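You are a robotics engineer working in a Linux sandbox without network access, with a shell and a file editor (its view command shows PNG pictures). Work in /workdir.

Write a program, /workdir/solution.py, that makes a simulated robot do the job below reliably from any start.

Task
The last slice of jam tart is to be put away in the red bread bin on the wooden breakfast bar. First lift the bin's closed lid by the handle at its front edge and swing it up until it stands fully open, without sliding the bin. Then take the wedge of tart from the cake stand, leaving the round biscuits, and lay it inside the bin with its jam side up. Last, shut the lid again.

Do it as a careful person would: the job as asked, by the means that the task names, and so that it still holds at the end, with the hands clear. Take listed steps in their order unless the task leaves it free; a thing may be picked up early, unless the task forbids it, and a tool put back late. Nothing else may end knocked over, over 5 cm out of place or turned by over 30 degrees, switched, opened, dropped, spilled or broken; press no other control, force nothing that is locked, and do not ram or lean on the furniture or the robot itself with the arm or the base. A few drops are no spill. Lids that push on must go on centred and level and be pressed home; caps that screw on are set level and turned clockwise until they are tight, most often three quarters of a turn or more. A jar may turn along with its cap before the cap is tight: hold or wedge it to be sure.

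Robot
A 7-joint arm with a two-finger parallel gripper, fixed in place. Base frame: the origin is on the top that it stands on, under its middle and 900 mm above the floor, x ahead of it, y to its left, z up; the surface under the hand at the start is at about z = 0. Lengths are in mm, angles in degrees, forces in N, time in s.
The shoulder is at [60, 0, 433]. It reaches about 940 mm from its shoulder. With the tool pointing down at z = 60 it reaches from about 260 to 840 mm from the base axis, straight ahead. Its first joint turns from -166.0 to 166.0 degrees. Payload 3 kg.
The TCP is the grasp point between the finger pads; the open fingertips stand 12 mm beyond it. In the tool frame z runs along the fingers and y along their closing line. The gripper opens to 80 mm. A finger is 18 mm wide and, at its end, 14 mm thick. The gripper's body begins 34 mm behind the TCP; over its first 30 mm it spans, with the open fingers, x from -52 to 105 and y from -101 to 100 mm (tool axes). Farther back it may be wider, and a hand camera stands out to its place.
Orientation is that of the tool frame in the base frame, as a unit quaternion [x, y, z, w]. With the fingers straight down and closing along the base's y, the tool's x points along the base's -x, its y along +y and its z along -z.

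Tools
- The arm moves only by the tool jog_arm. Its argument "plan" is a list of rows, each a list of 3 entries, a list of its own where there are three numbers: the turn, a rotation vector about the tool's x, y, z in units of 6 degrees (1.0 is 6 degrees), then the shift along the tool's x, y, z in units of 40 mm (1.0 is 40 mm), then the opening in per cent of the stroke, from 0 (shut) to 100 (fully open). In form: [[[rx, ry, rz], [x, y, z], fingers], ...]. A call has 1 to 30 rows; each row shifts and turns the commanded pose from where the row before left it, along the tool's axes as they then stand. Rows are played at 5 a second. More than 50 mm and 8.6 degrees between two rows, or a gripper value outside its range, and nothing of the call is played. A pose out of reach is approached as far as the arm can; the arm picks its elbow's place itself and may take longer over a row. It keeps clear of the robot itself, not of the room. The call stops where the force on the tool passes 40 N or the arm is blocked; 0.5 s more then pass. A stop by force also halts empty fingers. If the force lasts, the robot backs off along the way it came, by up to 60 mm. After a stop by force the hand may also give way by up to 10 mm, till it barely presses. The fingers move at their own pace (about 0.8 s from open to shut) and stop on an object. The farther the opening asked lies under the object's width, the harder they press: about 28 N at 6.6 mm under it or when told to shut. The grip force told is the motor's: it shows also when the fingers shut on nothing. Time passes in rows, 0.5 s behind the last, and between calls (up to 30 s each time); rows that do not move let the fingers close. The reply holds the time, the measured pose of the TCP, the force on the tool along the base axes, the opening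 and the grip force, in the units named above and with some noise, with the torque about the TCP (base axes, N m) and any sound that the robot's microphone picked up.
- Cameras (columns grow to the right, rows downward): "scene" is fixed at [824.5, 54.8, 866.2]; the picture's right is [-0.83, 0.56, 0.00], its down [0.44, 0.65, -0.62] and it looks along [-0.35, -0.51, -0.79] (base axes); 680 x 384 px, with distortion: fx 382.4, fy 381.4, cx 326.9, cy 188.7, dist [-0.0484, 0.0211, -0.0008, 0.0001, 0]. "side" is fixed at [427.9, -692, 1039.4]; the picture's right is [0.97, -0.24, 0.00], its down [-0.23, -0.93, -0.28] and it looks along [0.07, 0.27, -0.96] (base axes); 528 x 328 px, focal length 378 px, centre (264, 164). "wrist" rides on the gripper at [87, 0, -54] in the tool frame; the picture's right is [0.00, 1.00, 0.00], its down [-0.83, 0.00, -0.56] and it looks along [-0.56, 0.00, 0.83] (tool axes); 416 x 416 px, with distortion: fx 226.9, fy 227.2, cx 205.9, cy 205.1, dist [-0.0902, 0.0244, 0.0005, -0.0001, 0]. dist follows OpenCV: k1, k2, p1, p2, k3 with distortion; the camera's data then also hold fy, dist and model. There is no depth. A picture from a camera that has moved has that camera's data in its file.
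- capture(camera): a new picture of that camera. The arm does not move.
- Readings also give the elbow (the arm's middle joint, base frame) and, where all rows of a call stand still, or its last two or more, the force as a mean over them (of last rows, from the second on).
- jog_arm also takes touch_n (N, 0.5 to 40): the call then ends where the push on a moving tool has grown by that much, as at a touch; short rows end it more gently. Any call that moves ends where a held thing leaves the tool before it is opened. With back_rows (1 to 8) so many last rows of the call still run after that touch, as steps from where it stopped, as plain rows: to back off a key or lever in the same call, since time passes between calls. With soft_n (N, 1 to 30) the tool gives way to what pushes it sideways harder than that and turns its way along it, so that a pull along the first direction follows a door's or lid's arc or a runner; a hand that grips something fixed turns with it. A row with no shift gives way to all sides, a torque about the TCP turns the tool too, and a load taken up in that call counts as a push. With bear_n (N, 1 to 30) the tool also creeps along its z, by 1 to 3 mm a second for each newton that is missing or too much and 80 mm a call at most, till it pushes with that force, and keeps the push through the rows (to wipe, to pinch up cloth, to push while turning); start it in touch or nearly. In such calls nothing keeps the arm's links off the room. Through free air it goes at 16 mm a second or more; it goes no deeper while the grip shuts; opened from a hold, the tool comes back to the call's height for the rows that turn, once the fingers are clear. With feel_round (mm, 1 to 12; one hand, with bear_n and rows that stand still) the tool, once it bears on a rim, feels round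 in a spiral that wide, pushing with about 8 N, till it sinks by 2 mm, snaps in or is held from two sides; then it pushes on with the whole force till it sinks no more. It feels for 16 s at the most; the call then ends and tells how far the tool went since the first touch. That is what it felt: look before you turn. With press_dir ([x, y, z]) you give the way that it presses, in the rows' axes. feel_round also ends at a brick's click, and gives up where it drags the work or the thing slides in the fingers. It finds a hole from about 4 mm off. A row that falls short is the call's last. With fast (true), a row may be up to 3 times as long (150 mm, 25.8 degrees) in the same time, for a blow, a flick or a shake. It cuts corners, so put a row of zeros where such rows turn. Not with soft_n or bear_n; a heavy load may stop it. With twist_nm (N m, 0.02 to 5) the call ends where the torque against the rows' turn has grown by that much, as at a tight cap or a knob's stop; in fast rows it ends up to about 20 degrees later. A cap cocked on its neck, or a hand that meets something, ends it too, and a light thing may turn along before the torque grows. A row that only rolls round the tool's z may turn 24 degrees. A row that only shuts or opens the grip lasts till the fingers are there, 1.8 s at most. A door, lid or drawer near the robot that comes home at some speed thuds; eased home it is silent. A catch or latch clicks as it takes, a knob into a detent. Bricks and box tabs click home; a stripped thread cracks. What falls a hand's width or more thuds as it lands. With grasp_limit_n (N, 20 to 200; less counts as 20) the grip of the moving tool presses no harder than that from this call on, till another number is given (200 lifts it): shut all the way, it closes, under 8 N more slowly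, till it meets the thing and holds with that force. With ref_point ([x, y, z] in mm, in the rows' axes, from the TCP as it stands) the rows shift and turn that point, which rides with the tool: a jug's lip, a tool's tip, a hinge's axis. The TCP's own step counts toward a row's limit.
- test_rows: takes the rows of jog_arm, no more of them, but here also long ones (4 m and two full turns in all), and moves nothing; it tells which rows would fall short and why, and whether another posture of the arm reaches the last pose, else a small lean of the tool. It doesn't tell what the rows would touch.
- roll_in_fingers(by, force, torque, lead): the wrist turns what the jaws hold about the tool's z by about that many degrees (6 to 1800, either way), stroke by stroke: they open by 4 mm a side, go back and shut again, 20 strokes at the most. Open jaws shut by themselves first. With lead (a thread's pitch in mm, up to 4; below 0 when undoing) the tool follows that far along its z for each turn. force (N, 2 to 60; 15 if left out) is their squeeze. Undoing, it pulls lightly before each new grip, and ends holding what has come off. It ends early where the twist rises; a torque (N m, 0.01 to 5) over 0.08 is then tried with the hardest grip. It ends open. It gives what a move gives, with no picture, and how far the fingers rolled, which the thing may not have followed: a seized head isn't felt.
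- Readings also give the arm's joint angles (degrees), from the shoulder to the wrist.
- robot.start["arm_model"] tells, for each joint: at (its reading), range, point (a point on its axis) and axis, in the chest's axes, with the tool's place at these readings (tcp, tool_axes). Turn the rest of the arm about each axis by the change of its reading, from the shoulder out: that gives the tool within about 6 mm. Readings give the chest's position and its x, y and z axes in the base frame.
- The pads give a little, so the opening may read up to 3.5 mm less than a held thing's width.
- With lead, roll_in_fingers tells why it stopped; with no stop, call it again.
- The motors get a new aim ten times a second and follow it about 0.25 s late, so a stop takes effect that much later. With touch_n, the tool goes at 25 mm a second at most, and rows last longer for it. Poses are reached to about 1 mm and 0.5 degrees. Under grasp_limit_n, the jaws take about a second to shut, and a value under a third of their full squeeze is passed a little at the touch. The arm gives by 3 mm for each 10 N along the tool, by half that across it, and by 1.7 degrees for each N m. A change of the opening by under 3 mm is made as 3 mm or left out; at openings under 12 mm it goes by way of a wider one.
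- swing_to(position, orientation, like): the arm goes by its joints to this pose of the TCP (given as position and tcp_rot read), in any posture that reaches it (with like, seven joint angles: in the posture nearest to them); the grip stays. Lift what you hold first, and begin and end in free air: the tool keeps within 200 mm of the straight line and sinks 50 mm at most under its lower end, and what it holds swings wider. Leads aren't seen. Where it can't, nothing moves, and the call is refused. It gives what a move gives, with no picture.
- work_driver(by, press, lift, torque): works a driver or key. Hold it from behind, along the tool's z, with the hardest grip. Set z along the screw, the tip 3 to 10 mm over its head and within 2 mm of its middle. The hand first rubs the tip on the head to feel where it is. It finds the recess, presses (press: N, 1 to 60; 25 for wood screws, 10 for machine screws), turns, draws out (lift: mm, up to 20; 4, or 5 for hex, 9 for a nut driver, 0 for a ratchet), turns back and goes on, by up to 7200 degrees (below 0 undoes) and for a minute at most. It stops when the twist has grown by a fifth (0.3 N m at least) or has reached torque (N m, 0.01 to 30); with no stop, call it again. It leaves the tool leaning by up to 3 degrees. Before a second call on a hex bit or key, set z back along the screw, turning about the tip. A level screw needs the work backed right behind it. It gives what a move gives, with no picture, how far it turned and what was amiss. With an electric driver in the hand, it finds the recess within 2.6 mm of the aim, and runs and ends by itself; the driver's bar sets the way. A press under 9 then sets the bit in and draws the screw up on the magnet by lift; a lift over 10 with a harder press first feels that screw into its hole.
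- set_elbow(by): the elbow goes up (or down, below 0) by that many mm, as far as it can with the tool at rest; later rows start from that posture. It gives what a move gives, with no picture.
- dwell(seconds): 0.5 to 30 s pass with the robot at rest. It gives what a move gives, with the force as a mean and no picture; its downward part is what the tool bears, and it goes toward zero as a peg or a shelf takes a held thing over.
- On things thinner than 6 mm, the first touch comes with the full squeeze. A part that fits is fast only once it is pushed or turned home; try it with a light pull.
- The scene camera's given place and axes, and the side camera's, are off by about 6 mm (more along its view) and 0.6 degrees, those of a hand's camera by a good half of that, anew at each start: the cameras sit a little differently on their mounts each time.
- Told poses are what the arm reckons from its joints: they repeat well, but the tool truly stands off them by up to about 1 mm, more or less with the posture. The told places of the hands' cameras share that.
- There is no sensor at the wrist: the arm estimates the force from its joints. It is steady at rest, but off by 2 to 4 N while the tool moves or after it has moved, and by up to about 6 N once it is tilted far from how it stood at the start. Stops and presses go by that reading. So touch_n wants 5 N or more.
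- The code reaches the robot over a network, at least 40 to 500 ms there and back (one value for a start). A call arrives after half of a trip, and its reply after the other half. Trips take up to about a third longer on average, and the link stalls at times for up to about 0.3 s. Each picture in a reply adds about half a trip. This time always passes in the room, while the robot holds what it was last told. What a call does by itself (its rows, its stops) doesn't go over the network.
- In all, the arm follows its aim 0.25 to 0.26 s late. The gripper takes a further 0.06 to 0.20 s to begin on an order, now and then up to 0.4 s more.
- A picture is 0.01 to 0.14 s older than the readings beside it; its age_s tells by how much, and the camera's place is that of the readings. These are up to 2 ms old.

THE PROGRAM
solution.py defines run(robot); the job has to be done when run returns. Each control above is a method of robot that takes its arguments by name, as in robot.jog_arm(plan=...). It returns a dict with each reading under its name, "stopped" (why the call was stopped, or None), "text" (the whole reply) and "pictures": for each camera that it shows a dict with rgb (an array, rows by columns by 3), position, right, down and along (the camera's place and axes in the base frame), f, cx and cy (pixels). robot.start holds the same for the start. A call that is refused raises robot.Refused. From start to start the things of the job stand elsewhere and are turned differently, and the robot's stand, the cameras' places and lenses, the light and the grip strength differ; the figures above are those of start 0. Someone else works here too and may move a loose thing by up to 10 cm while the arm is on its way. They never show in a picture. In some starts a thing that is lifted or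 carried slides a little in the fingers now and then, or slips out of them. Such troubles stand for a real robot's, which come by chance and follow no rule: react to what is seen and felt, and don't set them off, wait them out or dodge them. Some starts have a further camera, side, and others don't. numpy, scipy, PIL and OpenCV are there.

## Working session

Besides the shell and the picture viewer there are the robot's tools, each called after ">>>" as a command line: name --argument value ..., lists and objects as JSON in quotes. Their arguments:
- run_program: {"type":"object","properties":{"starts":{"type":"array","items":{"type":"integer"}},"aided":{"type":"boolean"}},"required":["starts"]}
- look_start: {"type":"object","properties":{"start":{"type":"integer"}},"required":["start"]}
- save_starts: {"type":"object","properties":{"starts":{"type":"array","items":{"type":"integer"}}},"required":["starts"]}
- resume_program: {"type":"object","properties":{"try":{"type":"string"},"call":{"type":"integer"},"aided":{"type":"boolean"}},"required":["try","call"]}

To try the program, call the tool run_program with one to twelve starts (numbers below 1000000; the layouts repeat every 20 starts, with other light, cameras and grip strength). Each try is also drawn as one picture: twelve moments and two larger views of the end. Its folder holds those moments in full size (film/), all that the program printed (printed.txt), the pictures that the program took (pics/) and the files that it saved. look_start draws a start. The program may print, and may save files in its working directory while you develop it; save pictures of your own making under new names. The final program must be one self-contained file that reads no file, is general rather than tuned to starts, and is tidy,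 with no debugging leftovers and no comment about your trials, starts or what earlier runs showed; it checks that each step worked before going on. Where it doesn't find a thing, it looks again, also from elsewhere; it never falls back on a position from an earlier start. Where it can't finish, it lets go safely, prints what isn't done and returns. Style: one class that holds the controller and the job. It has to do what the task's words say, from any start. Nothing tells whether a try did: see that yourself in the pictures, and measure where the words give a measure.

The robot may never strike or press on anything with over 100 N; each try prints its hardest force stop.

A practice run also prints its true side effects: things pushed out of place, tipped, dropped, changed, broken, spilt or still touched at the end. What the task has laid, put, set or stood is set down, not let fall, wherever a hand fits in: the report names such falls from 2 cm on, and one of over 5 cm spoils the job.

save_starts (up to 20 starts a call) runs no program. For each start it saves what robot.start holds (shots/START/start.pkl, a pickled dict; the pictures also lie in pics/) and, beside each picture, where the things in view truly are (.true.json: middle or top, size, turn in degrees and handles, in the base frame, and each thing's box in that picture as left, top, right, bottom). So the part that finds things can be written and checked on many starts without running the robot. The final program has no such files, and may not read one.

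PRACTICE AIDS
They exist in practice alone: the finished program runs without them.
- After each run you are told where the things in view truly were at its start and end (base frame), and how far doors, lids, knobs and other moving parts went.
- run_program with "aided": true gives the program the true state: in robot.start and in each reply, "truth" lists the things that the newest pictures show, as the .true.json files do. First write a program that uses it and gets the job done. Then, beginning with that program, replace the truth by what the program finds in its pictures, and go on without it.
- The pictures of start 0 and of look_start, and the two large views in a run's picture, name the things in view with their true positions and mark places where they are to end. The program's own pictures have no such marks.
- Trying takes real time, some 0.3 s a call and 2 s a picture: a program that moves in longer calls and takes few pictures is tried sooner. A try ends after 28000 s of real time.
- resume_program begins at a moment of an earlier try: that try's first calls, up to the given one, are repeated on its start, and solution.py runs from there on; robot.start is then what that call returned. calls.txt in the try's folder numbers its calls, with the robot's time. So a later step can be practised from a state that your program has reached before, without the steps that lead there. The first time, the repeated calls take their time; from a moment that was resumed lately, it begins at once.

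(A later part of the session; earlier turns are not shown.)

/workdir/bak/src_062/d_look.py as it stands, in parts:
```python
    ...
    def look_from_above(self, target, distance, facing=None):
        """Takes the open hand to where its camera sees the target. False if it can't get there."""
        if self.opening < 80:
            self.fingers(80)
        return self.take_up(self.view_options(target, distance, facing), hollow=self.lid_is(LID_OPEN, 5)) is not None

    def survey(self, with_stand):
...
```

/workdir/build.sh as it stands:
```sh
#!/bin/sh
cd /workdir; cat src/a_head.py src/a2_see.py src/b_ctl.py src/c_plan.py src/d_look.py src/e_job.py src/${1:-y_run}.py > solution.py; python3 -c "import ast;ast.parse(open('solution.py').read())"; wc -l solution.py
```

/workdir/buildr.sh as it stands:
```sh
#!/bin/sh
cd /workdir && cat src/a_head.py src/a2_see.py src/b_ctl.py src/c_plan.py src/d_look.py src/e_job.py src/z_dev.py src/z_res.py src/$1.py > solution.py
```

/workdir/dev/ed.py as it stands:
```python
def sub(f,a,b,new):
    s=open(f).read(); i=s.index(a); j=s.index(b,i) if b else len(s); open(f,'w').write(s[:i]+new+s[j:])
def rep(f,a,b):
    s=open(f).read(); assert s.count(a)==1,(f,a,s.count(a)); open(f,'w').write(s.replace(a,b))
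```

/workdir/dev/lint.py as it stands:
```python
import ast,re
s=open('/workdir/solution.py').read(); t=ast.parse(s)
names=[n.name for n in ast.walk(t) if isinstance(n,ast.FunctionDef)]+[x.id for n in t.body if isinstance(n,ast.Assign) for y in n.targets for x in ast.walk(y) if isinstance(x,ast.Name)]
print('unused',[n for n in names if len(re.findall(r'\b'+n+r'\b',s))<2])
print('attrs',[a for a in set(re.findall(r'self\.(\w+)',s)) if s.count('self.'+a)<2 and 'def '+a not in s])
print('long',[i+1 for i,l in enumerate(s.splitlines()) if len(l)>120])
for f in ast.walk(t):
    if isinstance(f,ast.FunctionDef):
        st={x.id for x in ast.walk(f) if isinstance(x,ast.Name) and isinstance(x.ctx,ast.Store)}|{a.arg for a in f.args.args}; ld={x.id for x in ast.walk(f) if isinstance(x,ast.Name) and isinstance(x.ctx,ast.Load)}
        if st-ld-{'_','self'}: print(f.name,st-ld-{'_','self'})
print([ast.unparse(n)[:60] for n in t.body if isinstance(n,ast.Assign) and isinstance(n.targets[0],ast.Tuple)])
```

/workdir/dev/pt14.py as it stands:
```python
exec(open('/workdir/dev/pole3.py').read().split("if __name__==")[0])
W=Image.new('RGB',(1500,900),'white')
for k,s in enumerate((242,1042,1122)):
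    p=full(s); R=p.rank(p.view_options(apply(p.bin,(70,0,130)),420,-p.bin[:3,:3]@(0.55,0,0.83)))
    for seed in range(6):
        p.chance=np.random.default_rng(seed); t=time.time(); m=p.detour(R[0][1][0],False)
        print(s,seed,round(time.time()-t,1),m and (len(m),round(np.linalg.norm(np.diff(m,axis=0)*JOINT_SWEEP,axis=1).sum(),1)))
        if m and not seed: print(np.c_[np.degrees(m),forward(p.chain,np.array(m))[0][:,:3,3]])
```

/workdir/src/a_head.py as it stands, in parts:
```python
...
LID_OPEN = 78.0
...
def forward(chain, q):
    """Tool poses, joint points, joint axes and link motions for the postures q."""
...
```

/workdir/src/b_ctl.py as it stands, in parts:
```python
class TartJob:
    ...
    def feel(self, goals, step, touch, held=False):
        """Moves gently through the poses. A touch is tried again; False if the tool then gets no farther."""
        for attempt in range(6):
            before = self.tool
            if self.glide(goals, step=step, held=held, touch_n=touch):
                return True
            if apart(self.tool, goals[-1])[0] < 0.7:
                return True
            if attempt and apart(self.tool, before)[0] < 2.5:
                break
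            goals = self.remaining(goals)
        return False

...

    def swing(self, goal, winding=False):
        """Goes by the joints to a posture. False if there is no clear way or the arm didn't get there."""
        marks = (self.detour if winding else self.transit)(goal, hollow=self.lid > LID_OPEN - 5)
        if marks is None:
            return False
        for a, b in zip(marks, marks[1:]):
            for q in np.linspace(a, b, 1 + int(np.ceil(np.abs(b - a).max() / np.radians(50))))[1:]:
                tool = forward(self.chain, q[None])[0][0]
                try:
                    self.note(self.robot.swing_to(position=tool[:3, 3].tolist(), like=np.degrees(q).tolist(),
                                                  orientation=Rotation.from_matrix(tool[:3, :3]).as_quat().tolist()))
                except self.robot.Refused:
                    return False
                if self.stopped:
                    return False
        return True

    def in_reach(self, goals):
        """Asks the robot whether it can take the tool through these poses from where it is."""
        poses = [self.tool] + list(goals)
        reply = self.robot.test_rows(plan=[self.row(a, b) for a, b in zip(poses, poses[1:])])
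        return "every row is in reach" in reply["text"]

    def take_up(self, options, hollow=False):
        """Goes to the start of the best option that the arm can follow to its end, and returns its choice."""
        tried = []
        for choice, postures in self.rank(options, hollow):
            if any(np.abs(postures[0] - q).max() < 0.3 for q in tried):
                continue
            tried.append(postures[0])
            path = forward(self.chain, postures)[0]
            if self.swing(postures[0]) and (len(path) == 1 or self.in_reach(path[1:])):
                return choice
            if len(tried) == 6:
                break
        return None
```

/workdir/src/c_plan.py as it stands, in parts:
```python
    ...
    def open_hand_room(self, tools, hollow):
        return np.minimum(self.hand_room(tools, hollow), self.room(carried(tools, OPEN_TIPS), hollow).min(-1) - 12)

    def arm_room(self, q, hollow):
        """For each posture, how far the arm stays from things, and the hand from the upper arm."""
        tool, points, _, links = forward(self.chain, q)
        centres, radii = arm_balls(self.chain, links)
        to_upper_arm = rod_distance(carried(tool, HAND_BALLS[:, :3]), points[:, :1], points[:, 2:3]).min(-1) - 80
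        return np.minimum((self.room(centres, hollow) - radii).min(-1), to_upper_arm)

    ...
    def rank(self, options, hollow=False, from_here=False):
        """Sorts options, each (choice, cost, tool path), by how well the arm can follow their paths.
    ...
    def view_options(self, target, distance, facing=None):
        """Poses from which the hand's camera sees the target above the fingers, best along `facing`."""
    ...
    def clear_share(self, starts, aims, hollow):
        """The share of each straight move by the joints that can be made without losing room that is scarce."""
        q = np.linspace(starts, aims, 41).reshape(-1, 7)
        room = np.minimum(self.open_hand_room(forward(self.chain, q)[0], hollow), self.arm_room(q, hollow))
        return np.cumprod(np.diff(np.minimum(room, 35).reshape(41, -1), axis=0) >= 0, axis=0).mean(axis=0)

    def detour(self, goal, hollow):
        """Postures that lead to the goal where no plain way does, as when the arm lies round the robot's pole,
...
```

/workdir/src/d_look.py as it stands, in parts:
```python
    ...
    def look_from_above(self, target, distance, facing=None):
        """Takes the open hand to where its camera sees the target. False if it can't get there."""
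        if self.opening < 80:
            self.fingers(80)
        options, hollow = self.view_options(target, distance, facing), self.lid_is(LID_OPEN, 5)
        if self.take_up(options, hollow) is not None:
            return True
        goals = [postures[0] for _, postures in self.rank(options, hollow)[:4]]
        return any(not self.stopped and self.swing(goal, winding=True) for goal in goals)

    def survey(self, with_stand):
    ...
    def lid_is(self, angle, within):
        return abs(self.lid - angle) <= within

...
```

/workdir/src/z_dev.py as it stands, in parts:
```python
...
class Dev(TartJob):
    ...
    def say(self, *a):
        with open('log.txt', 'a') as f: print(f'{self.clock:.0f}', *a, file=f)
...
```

```bash
cd /workdir; cat > /tmp/e.py <<'E'
import sys; sys.path.insert(0,'/workdir/dev')
from ed import *
rep('src/b_ctl.py','''    def swing(self, goal, winding=False):
        """Goes by the joints to a posture. False if there is no clear way or the arm didn't get there."""
        marks = (self.detour if winding else self.transit)(goal, hollow=self.lid > LID_OPEN - 5)
        if marks is None:
            return False
''','''    def swing(self, marks):
        """Goes by the joints through the postures. False if the arm doesn't get to the last one."""
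''')
sub('src/b_ctl.py','    def take_up(self',None,'''    def take_up(self, options, hollow=False):
        """Goes to the start of the best option that the arm can follow to its end, and returns its choice.
        Options that no plain way leads to are tried last, by a detour."""
        best = []
        for choice, postures in self.rank(options, hollow):
            if len(best) < 6 and all(np.abs(postures[0] - other[0]).max() >= 0.3 for _, other in best):
                best.append((choice, postures))
        for find_way in (self.transit, self.detour):
            barred = []
            for choice, postures in best:
                marks, path = find_way(postures[0], self.lid > LID_OPEN - 5), forward(self.chain, postures)[0]
                if marks is None:
                    barred.append((choice, postures))
                elif self.swing(marks) and (len(path) == 1 or self.in_reach(path[1:])):
                    return choice
            best = barred
        return None
''')
rep('src/d_look.py','''        options, hollow = self.view_options(target, distance, facing), self.lid_is(LID_OPEN, 5)
        if self.take_up(options, hollow) is not None:
            return True
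        goals = [postures[0] for _, postures in self.rank(options, hollow)[:4]]
        return any(not self.stopped and self.swing(goal, winding=True) for goal in goals)
''','''        return self.take_up(self.view_options(target, distance, facing), hollow=self.lid_is(LID_OPEN, 5)) is not None
''')
rep('src/c_plan.py','''np.minimum(self.open_hand_room(forward(self.chain, q)[0], hollow), self.arm_room(q, hollow))''','''np.minimum(self.open_hand_room(forward(self.chain, q)[0], hollow) - 15, self.arm_room(q, hollow))''')
sub('src/z_dev.py','    def swing(self, goal, winding','    def in_reach','''    def swing(self, marks):
        real = self.robot
        class R:
            Refused = real.Refused
            def swing_to(s, **k):
                try: return real.swing_to(**k)
                except real.Refused as e: self.say('refused', np.round(k['like']), str(e)[:200]); raise
        self.robot = R()
        try: ok = super().swing(marks)
        finally: self.robot = real
        d = np.degrees(self.q - marks[-1])
        if not ok or abs(d).max() > 8: self.say('swing', ok, d, self.stopped)
        return ok
''')
E
python3 /tmp/e.py; ./build.sh; python3 dev/lint.py; cd dev; sed -i 's/range(6)/range(12)/; s/if m and not seed/if 0/' pt14.py; python3 pt14.py | tr '\n' ';' | sed 's/np.float64//g'
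```

```text
1563 solution.py
unused ['__init__']
attrs []
long []
['TART_GRID, TART_PARTS = tart_plan()']
242 0 1.0 (10, (6.5));242 1 2.7 (10, (7.2));242 2 2.8 (12, (7.8));242 3 3.6 (10, (6.7));242 4 3.7 (9, (7.0));242 5 3.1 (9, (6.8));242 6 2.2 (9, (6.5));242 7 2.1 (11, (7.4));242 8 2.9 (9, (7.2));242 9 3.6 (12, (7.1));242 10 2.9 (7, (6.4));242 11 2.4 (9, (6.6));1042 0 0.9 (11, (6.7));1042 1 1.7 (11, (7.2));1042 2 2.1 (9, (6.9));1042 3 2.1 (12, (6.4));1042 4 4.4 (8, (6.7));1042 5 1.7 (10, (6.6));1042 6 5.2 (11, (6.5));1042 7 1.2 (8, (6.4));1042 8 2.6 (6, (7.1));1042 9 1.3 (9, (5.7));1042 10 0.8 (10, (6.2));1042 11 2.2 (8, (6.7));1122 0 1.2 (9, (6.8));1122 1 1.0 (9, (7.5));1122 2 2.0 (9, (7.2));1122 3 1.6 (9, (7.3));1122 4 2.7 (9, (7.9));1122 5 2.4 (8, (7.2));1122 6 2.8 (9, (7.4));1122 7 1.8 (8, (7.2));1122 8 1.8 (8, (7.1));1122 9 0.5 (8, (6.3));1122 10 2.1 (8, (7.3));1122 11 1.0 (9, (7.4));
```

```bash
cd /workdir; cat dev/strip.py; cat > dev/ends.sh <<'E'
#!/bin/sh
# usage: ends.sh NNN  -> the last look at the slice before the lid is shut, for each try
cd /workdir; a=""
for d in runs/$1_start*; do n=$(ls $d/pics/*_wrist.png | wc -l); a="$a $(basename $d):$((n-5))"; done
echo $a; python3 dev/strip.py 330 4 $a
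E
chmod +x dev/ends.sh; dev/ends.sh 062
```

```text
import glob,cv2,numpy as np,sys
size,cols=int(sys.argv[1]),int(sys.argv[2]); ims=[]
for a in sys.argv[3:]:
    run,r=a.split(':'); P=sorted(glob.glob(f'/workdir/runs/{run}/pics/*wrist.png'))
    idx=range(*map(int,r.split('-'))) if '-' in r else map(int,r.split(','))
    for i in idx:
        im=cv2.resize(cv2.imread(P[i])[:380,18:398],(size,size),interpolation=cv2.INTER_AREA); cv2.putText(im,f'{run[-3:]}#{i}',(2,12),0,0.45,(0,255,255),1); ims.append(im)
while len(ims)%cols: ims.append(ims[0]*0)
cv2.imwrite('/tmp/v.png',np.vstack([np.hstack(ims[i:i+cols]) for i in range(0,len(ims),cols)]))
062_start240:15 062_start241:15 062_start242:1 062_start243:18 062_start244:15 062_start245:15 062_start246:15 062_start247:15 062_start248:24 062_start249:15
```

View /tmp/v.png

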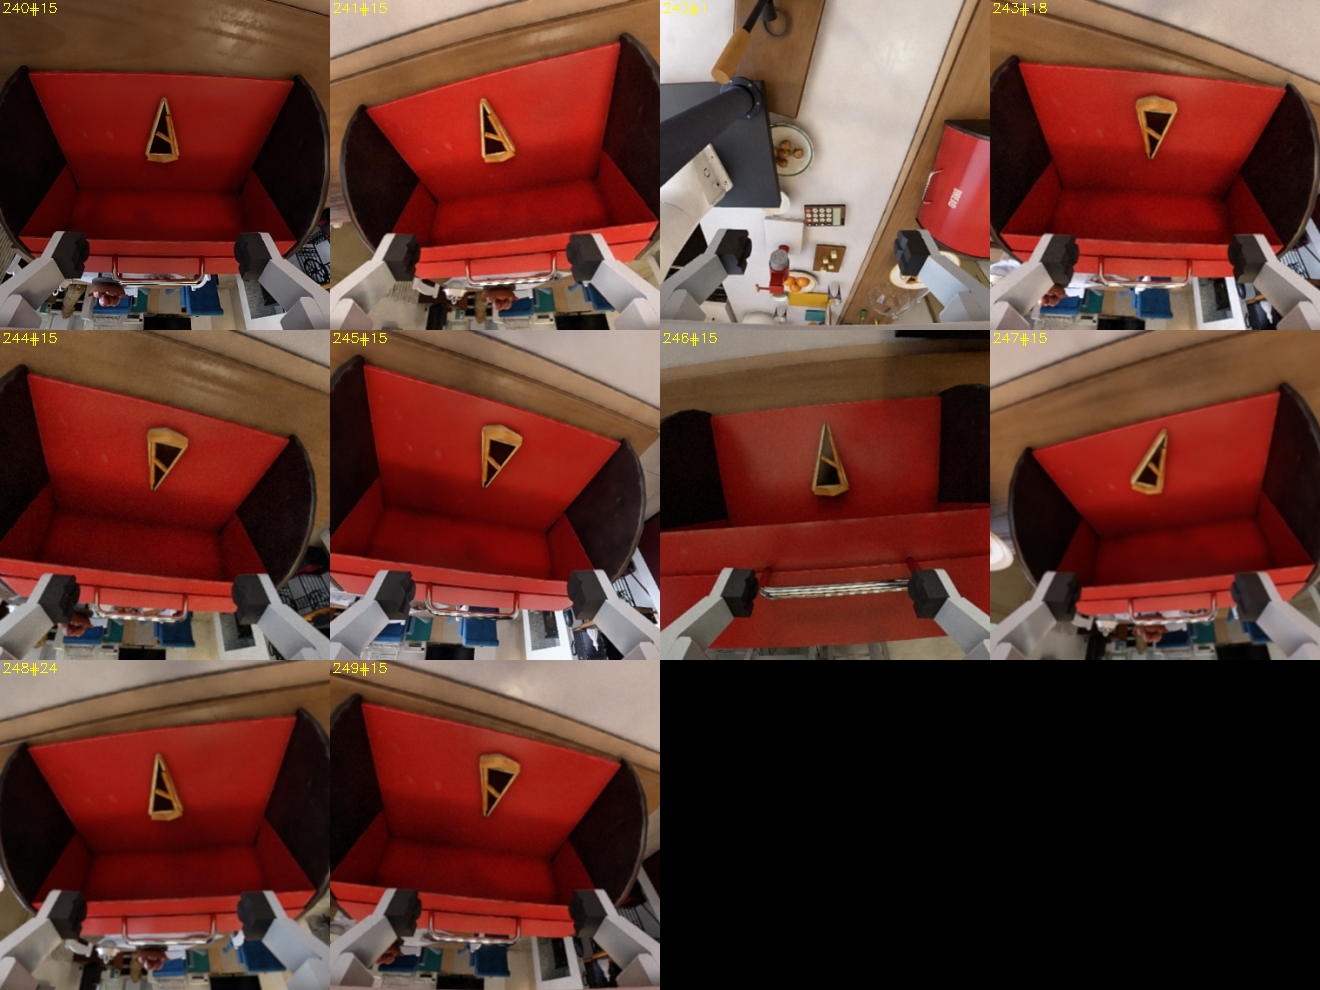

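```bash
cd /workdir; ./build.sh; rm -rf bak/src_068; cp -r src bak/src_068
```

```text
1563 solution.py
```

>>> run_program --starts '[242,1042,1122,2001,2098]'

```text
start 242: the program ran to its end; ended at 168 s after 95 calls; force stops 0; side effects: none; picture: runs/071_start242/film.png
truly, at the start (base frame, mm): bread bin lid middle [88.0, 744.0, 136.0], turned to -0.0 degrees (shut 0.0, open 78.0); jam tart slice middle [512.0, 713.0, 109.0], turned 5.0 degrees; bread bin middle [85.0, 810.0, 113.0], turned 3.0 degrees; nutcracker lever middle [-287.0, 239.0, 180.0], turned to 0.1 degrees (shut 0.0, open 55.0)
truly, at the end (base frame, mm): bread bin lid middle [88.0, 744.0, 136.0], turned to -0.0 degrees (shut 0.0, open 78.0); jam tart slice middle [91.0, 751.0, 39.0], turned 65.0 degrees; bread bin middle [85.0, 810.0, 113.0], turned 3.0 degrees
truly, parts that move: bread bin lid turns from 0 (shut) to 78 (open) degrees: -0 at the start, -0 to 78 on the way, -0 at the end; nutcracker lever turns from 0 (shut) to 55 (open) degrees: 0.1 at the start, 0.1 to 0.1 on the way, 0.1 at the end; grater presser turns from 0 (shut) to 120 (open) degrees: -0 at the start, -0 to -0 on the way, -0 at the end; grater crank turns from 0 (shut) to 360 (open) degrees: -0 at the start, -0 to -0 on the way, -0 at the end; calculator key 7 slides from 0 (shut) to 3 (open) mm: -0 at the start, -0 to -0 on the way, -0 at the end; calculator key 8 slides from 0 (shut) to 3 (open) mm: -0 at the start, -0 to -0 on the way, -0 at the end; calculator key 4 slides from 0 (shut) to 3 (open) mm: -0 at the start, -0 to -0 on the way, -0 at the end; calculator key 5 slides from 0 (shut) to 3 (open) mm: -0 at the start, -0 to -0 on the way, -0 at the end
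Done: the tart lies in the bin and the lid is shut.

start 1042: the program ran to its end; ended at 351 s after 252 calls; force stops 0; side effects: none; picture: runs/071_start1042/film.png
truly, at the start (base frame, mm): bread bin lid middle [88.0, 744.0, 136.0], turned to -0.0 degrees (shut 0.0, open 78.0); jam tart slice middle [512.0, 713.0, 109.0], turned 5.0 degrees; bread bin middle [85.0, 810.0, 113.0], turned 3.0 degrees; nutcracker lever middle [-287.0, 239.0, 180.0], turned to 0.1 degrees (shut 0.0, open 55.0)
truly, at the end (base frame, mm): bread bin lid middle [88.0, 744.0, 136.0], turned to -0.0 degrees (shut 0.0, open 78.0); jam tart slice middle [91.0, 749.0, 39.0], turned 65.0 degrees; bread bin middle [85.0, 810.0, 113.0], turned 3.0 degrees
truly, parts that move: bread bin lid turns from 0 (shut) to 78 (open) degrees: -0 at the start, -0 to 78 on the way, -0 at the end; nutcracker lever turns from 0 (shut) to 55 (open) degrees: 0.1 at the start, 0.1 to 0.1 on the way, 0.1 at the end; grater presser turns from 0 (shut) to 120 (open) degrees: -0 at the start, -0 to -0 on the way, -0 at the end; grater crank turns from 0 (shut) to 360 (open) degrees: -0 at the start, -0 to -0 on the way, -0 at the end; calculator key 7 slides from 0 (shut) to 3 (open) mm: -0 at the start, -0 to -0 on the way, -0 at the end; calculator key 8 slides from 0 (shut) to 3 (open) mm: -0 at the start, -0 to -0 on the way, -0 at the end; calculator key 4 slides from 0 (shut) to 3 (open) mm: -0 at the start, -0 to -0 on the way, -0 at the end; calculator key 5 slides from 0 (shut) to 3 (open) mm: -0 at the start, -0 to -0 on the way, -0 at the end
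Done: the tart lies in the bin and the lid is shut.

start 1122: the program ran to its end; ended at 211 s after 113 calls; force stops 0; side effects: none; picture: runs/071_start1122/film.png
truly, at the start (base frame, mm): bread bin lid middle [88.0, 744.0, 136.0], turned to -0.0 degrees (shut 0.0, open 78.0); jam tart slice middle [512.0, 713.0, 109.0], turned 5.0 degrees; bread bin middle [85.0, 810.0, 113.0], turned 3.0 degrees; nutcracker lever middle [-287.0, 239.0, 180.0], turned to 0.1 degrees (shut 0.0, open 55.0)
truly, at the end (base frame, mm): bread bin lid middle [88.0, 744.0, 136.0], turned to -0.0 degrees (shut 0.0, open 78.0); jam tart slice middle [90.0, 770.0, 39.0], turned 95.0 degrees; bread bin middle [85.0, 810.0, 113.0], turned 3.0 degrees
truly, parts that move: bread bin lid turns from 0 (shut) to 78 (open) degrees: -0 at the start, -0 to 78 on the way, -0 at the end; nutcracker lever turns from 0 (shut) to 55 (open) degrees: 0.1 at the start, 0.1 to 0.1 on the way, 0.1 at the end; grater presser turns from 0 (shut) to 120 (open) degrees: -0 at the start, -0 to -0 on the way, -0 at the end; grater crank turns from 0 (shut) to 360 (open) degrees: -0 at the start, -0 to -0 on the way, -0 at the end; calculator key 7 slides from 0 (shut) to 3 (open) mm: -0 at the start, -0 to -0 on the way, -0 at the end; calculator key 8 slides from 0 (shut) to 3 (open) mm: -0 at the start, -0 to -0 on the way, -0 at the end; calculator key 4 slides from 0 (shut) to 3 (open) mm: -0 at the start, -0 to -0 on the way, -0 at the end; calculator key 5 slides from 0 (shut) to 3 (open) mm: -0 at the start, -0 to -0 on the way, -0 at the end
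Done: the tart lies in the bin and the lid is shut.

start 2001: the program ran to its end; ended at 170 s after 103 calls; force stops 0; side effects: none; picture: runs/071_start2001/film.png
truly, at the start (base frame, mm): bread bin lid middle [499.0, 530.0, 136.0], turned to -0.0 degrees (shut 0.0, open 78.0); jam tart slice middle [854.0, 145.0, 109.0], turned -36.0 degrees; bread bin middle [547.0, 576.0, 113.0], turned -46.0 degrees; nutcracker lever middle [-51.0, 367.0, 180.0], turned to 0.1 degrees (shut 0.0, open 55.0)
truly, at the end (base frame, mm): bread bin lid middle [499.0, 530.0, 136.0], turned to -0.0 degrees (shut 0.0, open 78.0); jam tart slice middle [518.0, 546.0, 39.0], turned 47.0 degrees; bread bin middle [547.0, 576.0, 113.0], turned -46.0 degrees
truly, parts that move: bread bin lid turns from 0 (shut) to 78 (open) degrees: -0 at the start, -0 to 78 on the way, -0 at the end; nutcracker lever turns from 0 (shut) to 55 (open) degrees: 0.1 at the start, 0.1 to 0.1 on the way, 0.1 at the end; calculator key 7 slides from 0 (shut) to 3 (open) mm: -0 at the start, -0 to -0 on the way, -0 at the end; calculator key 4 slides from 0 (shut) to 3 (open) mm: -0 at the start, -0 to -0 on the way, -0 at the end; calculator key 8 slides from 0 (shut) to 3 (open) mm: -0 at the start, -0 to -0 on the way, -0 at the end; calculator key 1 slides from 0 (shut) to 3 (open) mm: -0 at the start, -0 to -0 on the way, -0 at the end; calculator key 5 slides from 0 (shut) to 3 (open) mm: -0 at the start, -0 to -0 on the way, -0 at the end; calculator key 9 slides from 0 (shut) to 3 (open) mm: -0 at the start, -0 to -0 on the way, -0 at the end
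Done: the tart lies in the bin and the lid is shut.

start 2098: the program ran to its end; ended at 314 s after 214 calls; force stops 0; side effects: none; picture: runs/071_start2098/film.png
truly, at the start (base frame, mm): bread bin lid middle [241.0, -231.0, 136.0], turned to -0.0 degrees (shut 0.0, open 78.0); jam tart slice middle [180.0, -712.0, 109.0], turned -82.0 degrees; bread bin middle [307.0, -232.0, 113.0], turned -90.0 degrees; dipped biscuit middle [238.0, -637.0, 106.0], turned -114.0 degrees; dipped biscuit middle [260.0, -659.0, 117.0], turned -113.0 degrees; chocolate chip biscuit middle [246.0, -697.0, 106.0], turned -114.0 degrees; cake stand middle [226.0, -697.0, 63.0], turned -94.0 degrees
truly, at the end (base frame, mm): bread bin lid middle [241.0, -231.0, 136.0], turned to -0.0 degrees (shut 0.0, open 78.0); jam tart slice middle [245.0, -234.0, 39.0], turned -27.0 degrees; bread bin middle [307.0, -232.0, 113.0], turned -90.0 degrees
truly, parts that move: bread bin lid turns from 0 (shut) to 78 (open) degrees: -0 at the start, -0 to 78 on the way, -0 at the end; calculator key 7 slides from 0 (shut) to 3 (open) mm: -0 at the start, -0 to -0 on the way, -0 at the end; calculator key 8 slides from 0 (shut) to 3 (open) mm: -0 at the start, -0 to -0 on the way, -0 at the end; calculator key 4 slides from 0 (shut) to 3 (open) mm: -0 at the start, -0 to -0 on the way, -0 at the end; calculator key 9 slides from 0 (shut) to 3 (open) mm: -0 at the start, -0 to -0 on the way, -0 at the end; calculator key 5 slides from 0 (shut) to 3 (open) mm: -0 at the start, -0 to -0 on the way, -0 at the end; calculator key 1 slides from 0 (shut) to 3 (open) mm: -0 at the start, -0 to -0 on the way, -0 at the end; calculator divide key slides from 0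 (shut) to 3 (open) mm: -0 at the start, -0 to -0 on the way, -0 at the end
Done: the tart lies in the bin and the lid is shut.
```

```bash
cd /workdir; for s in 1042 2098 1122 2001; do ls runs/071_start$s/pics/*wrist.png | wc -l; done; n=$(ls runs/071_start1042/pics/*wrist.png | wc -l); python3 dev/strip.py 190 8 071_start1042:6-$((n-4)); cp /tmp/v.png /tmp/v1.png;  n=$(ls runs/071_start2098/pics/*wrist.png | wc -l); python3 dev/strip.py 190 8 071_start2098:6-$((n-4))
```

```text
53
46
23
23
```

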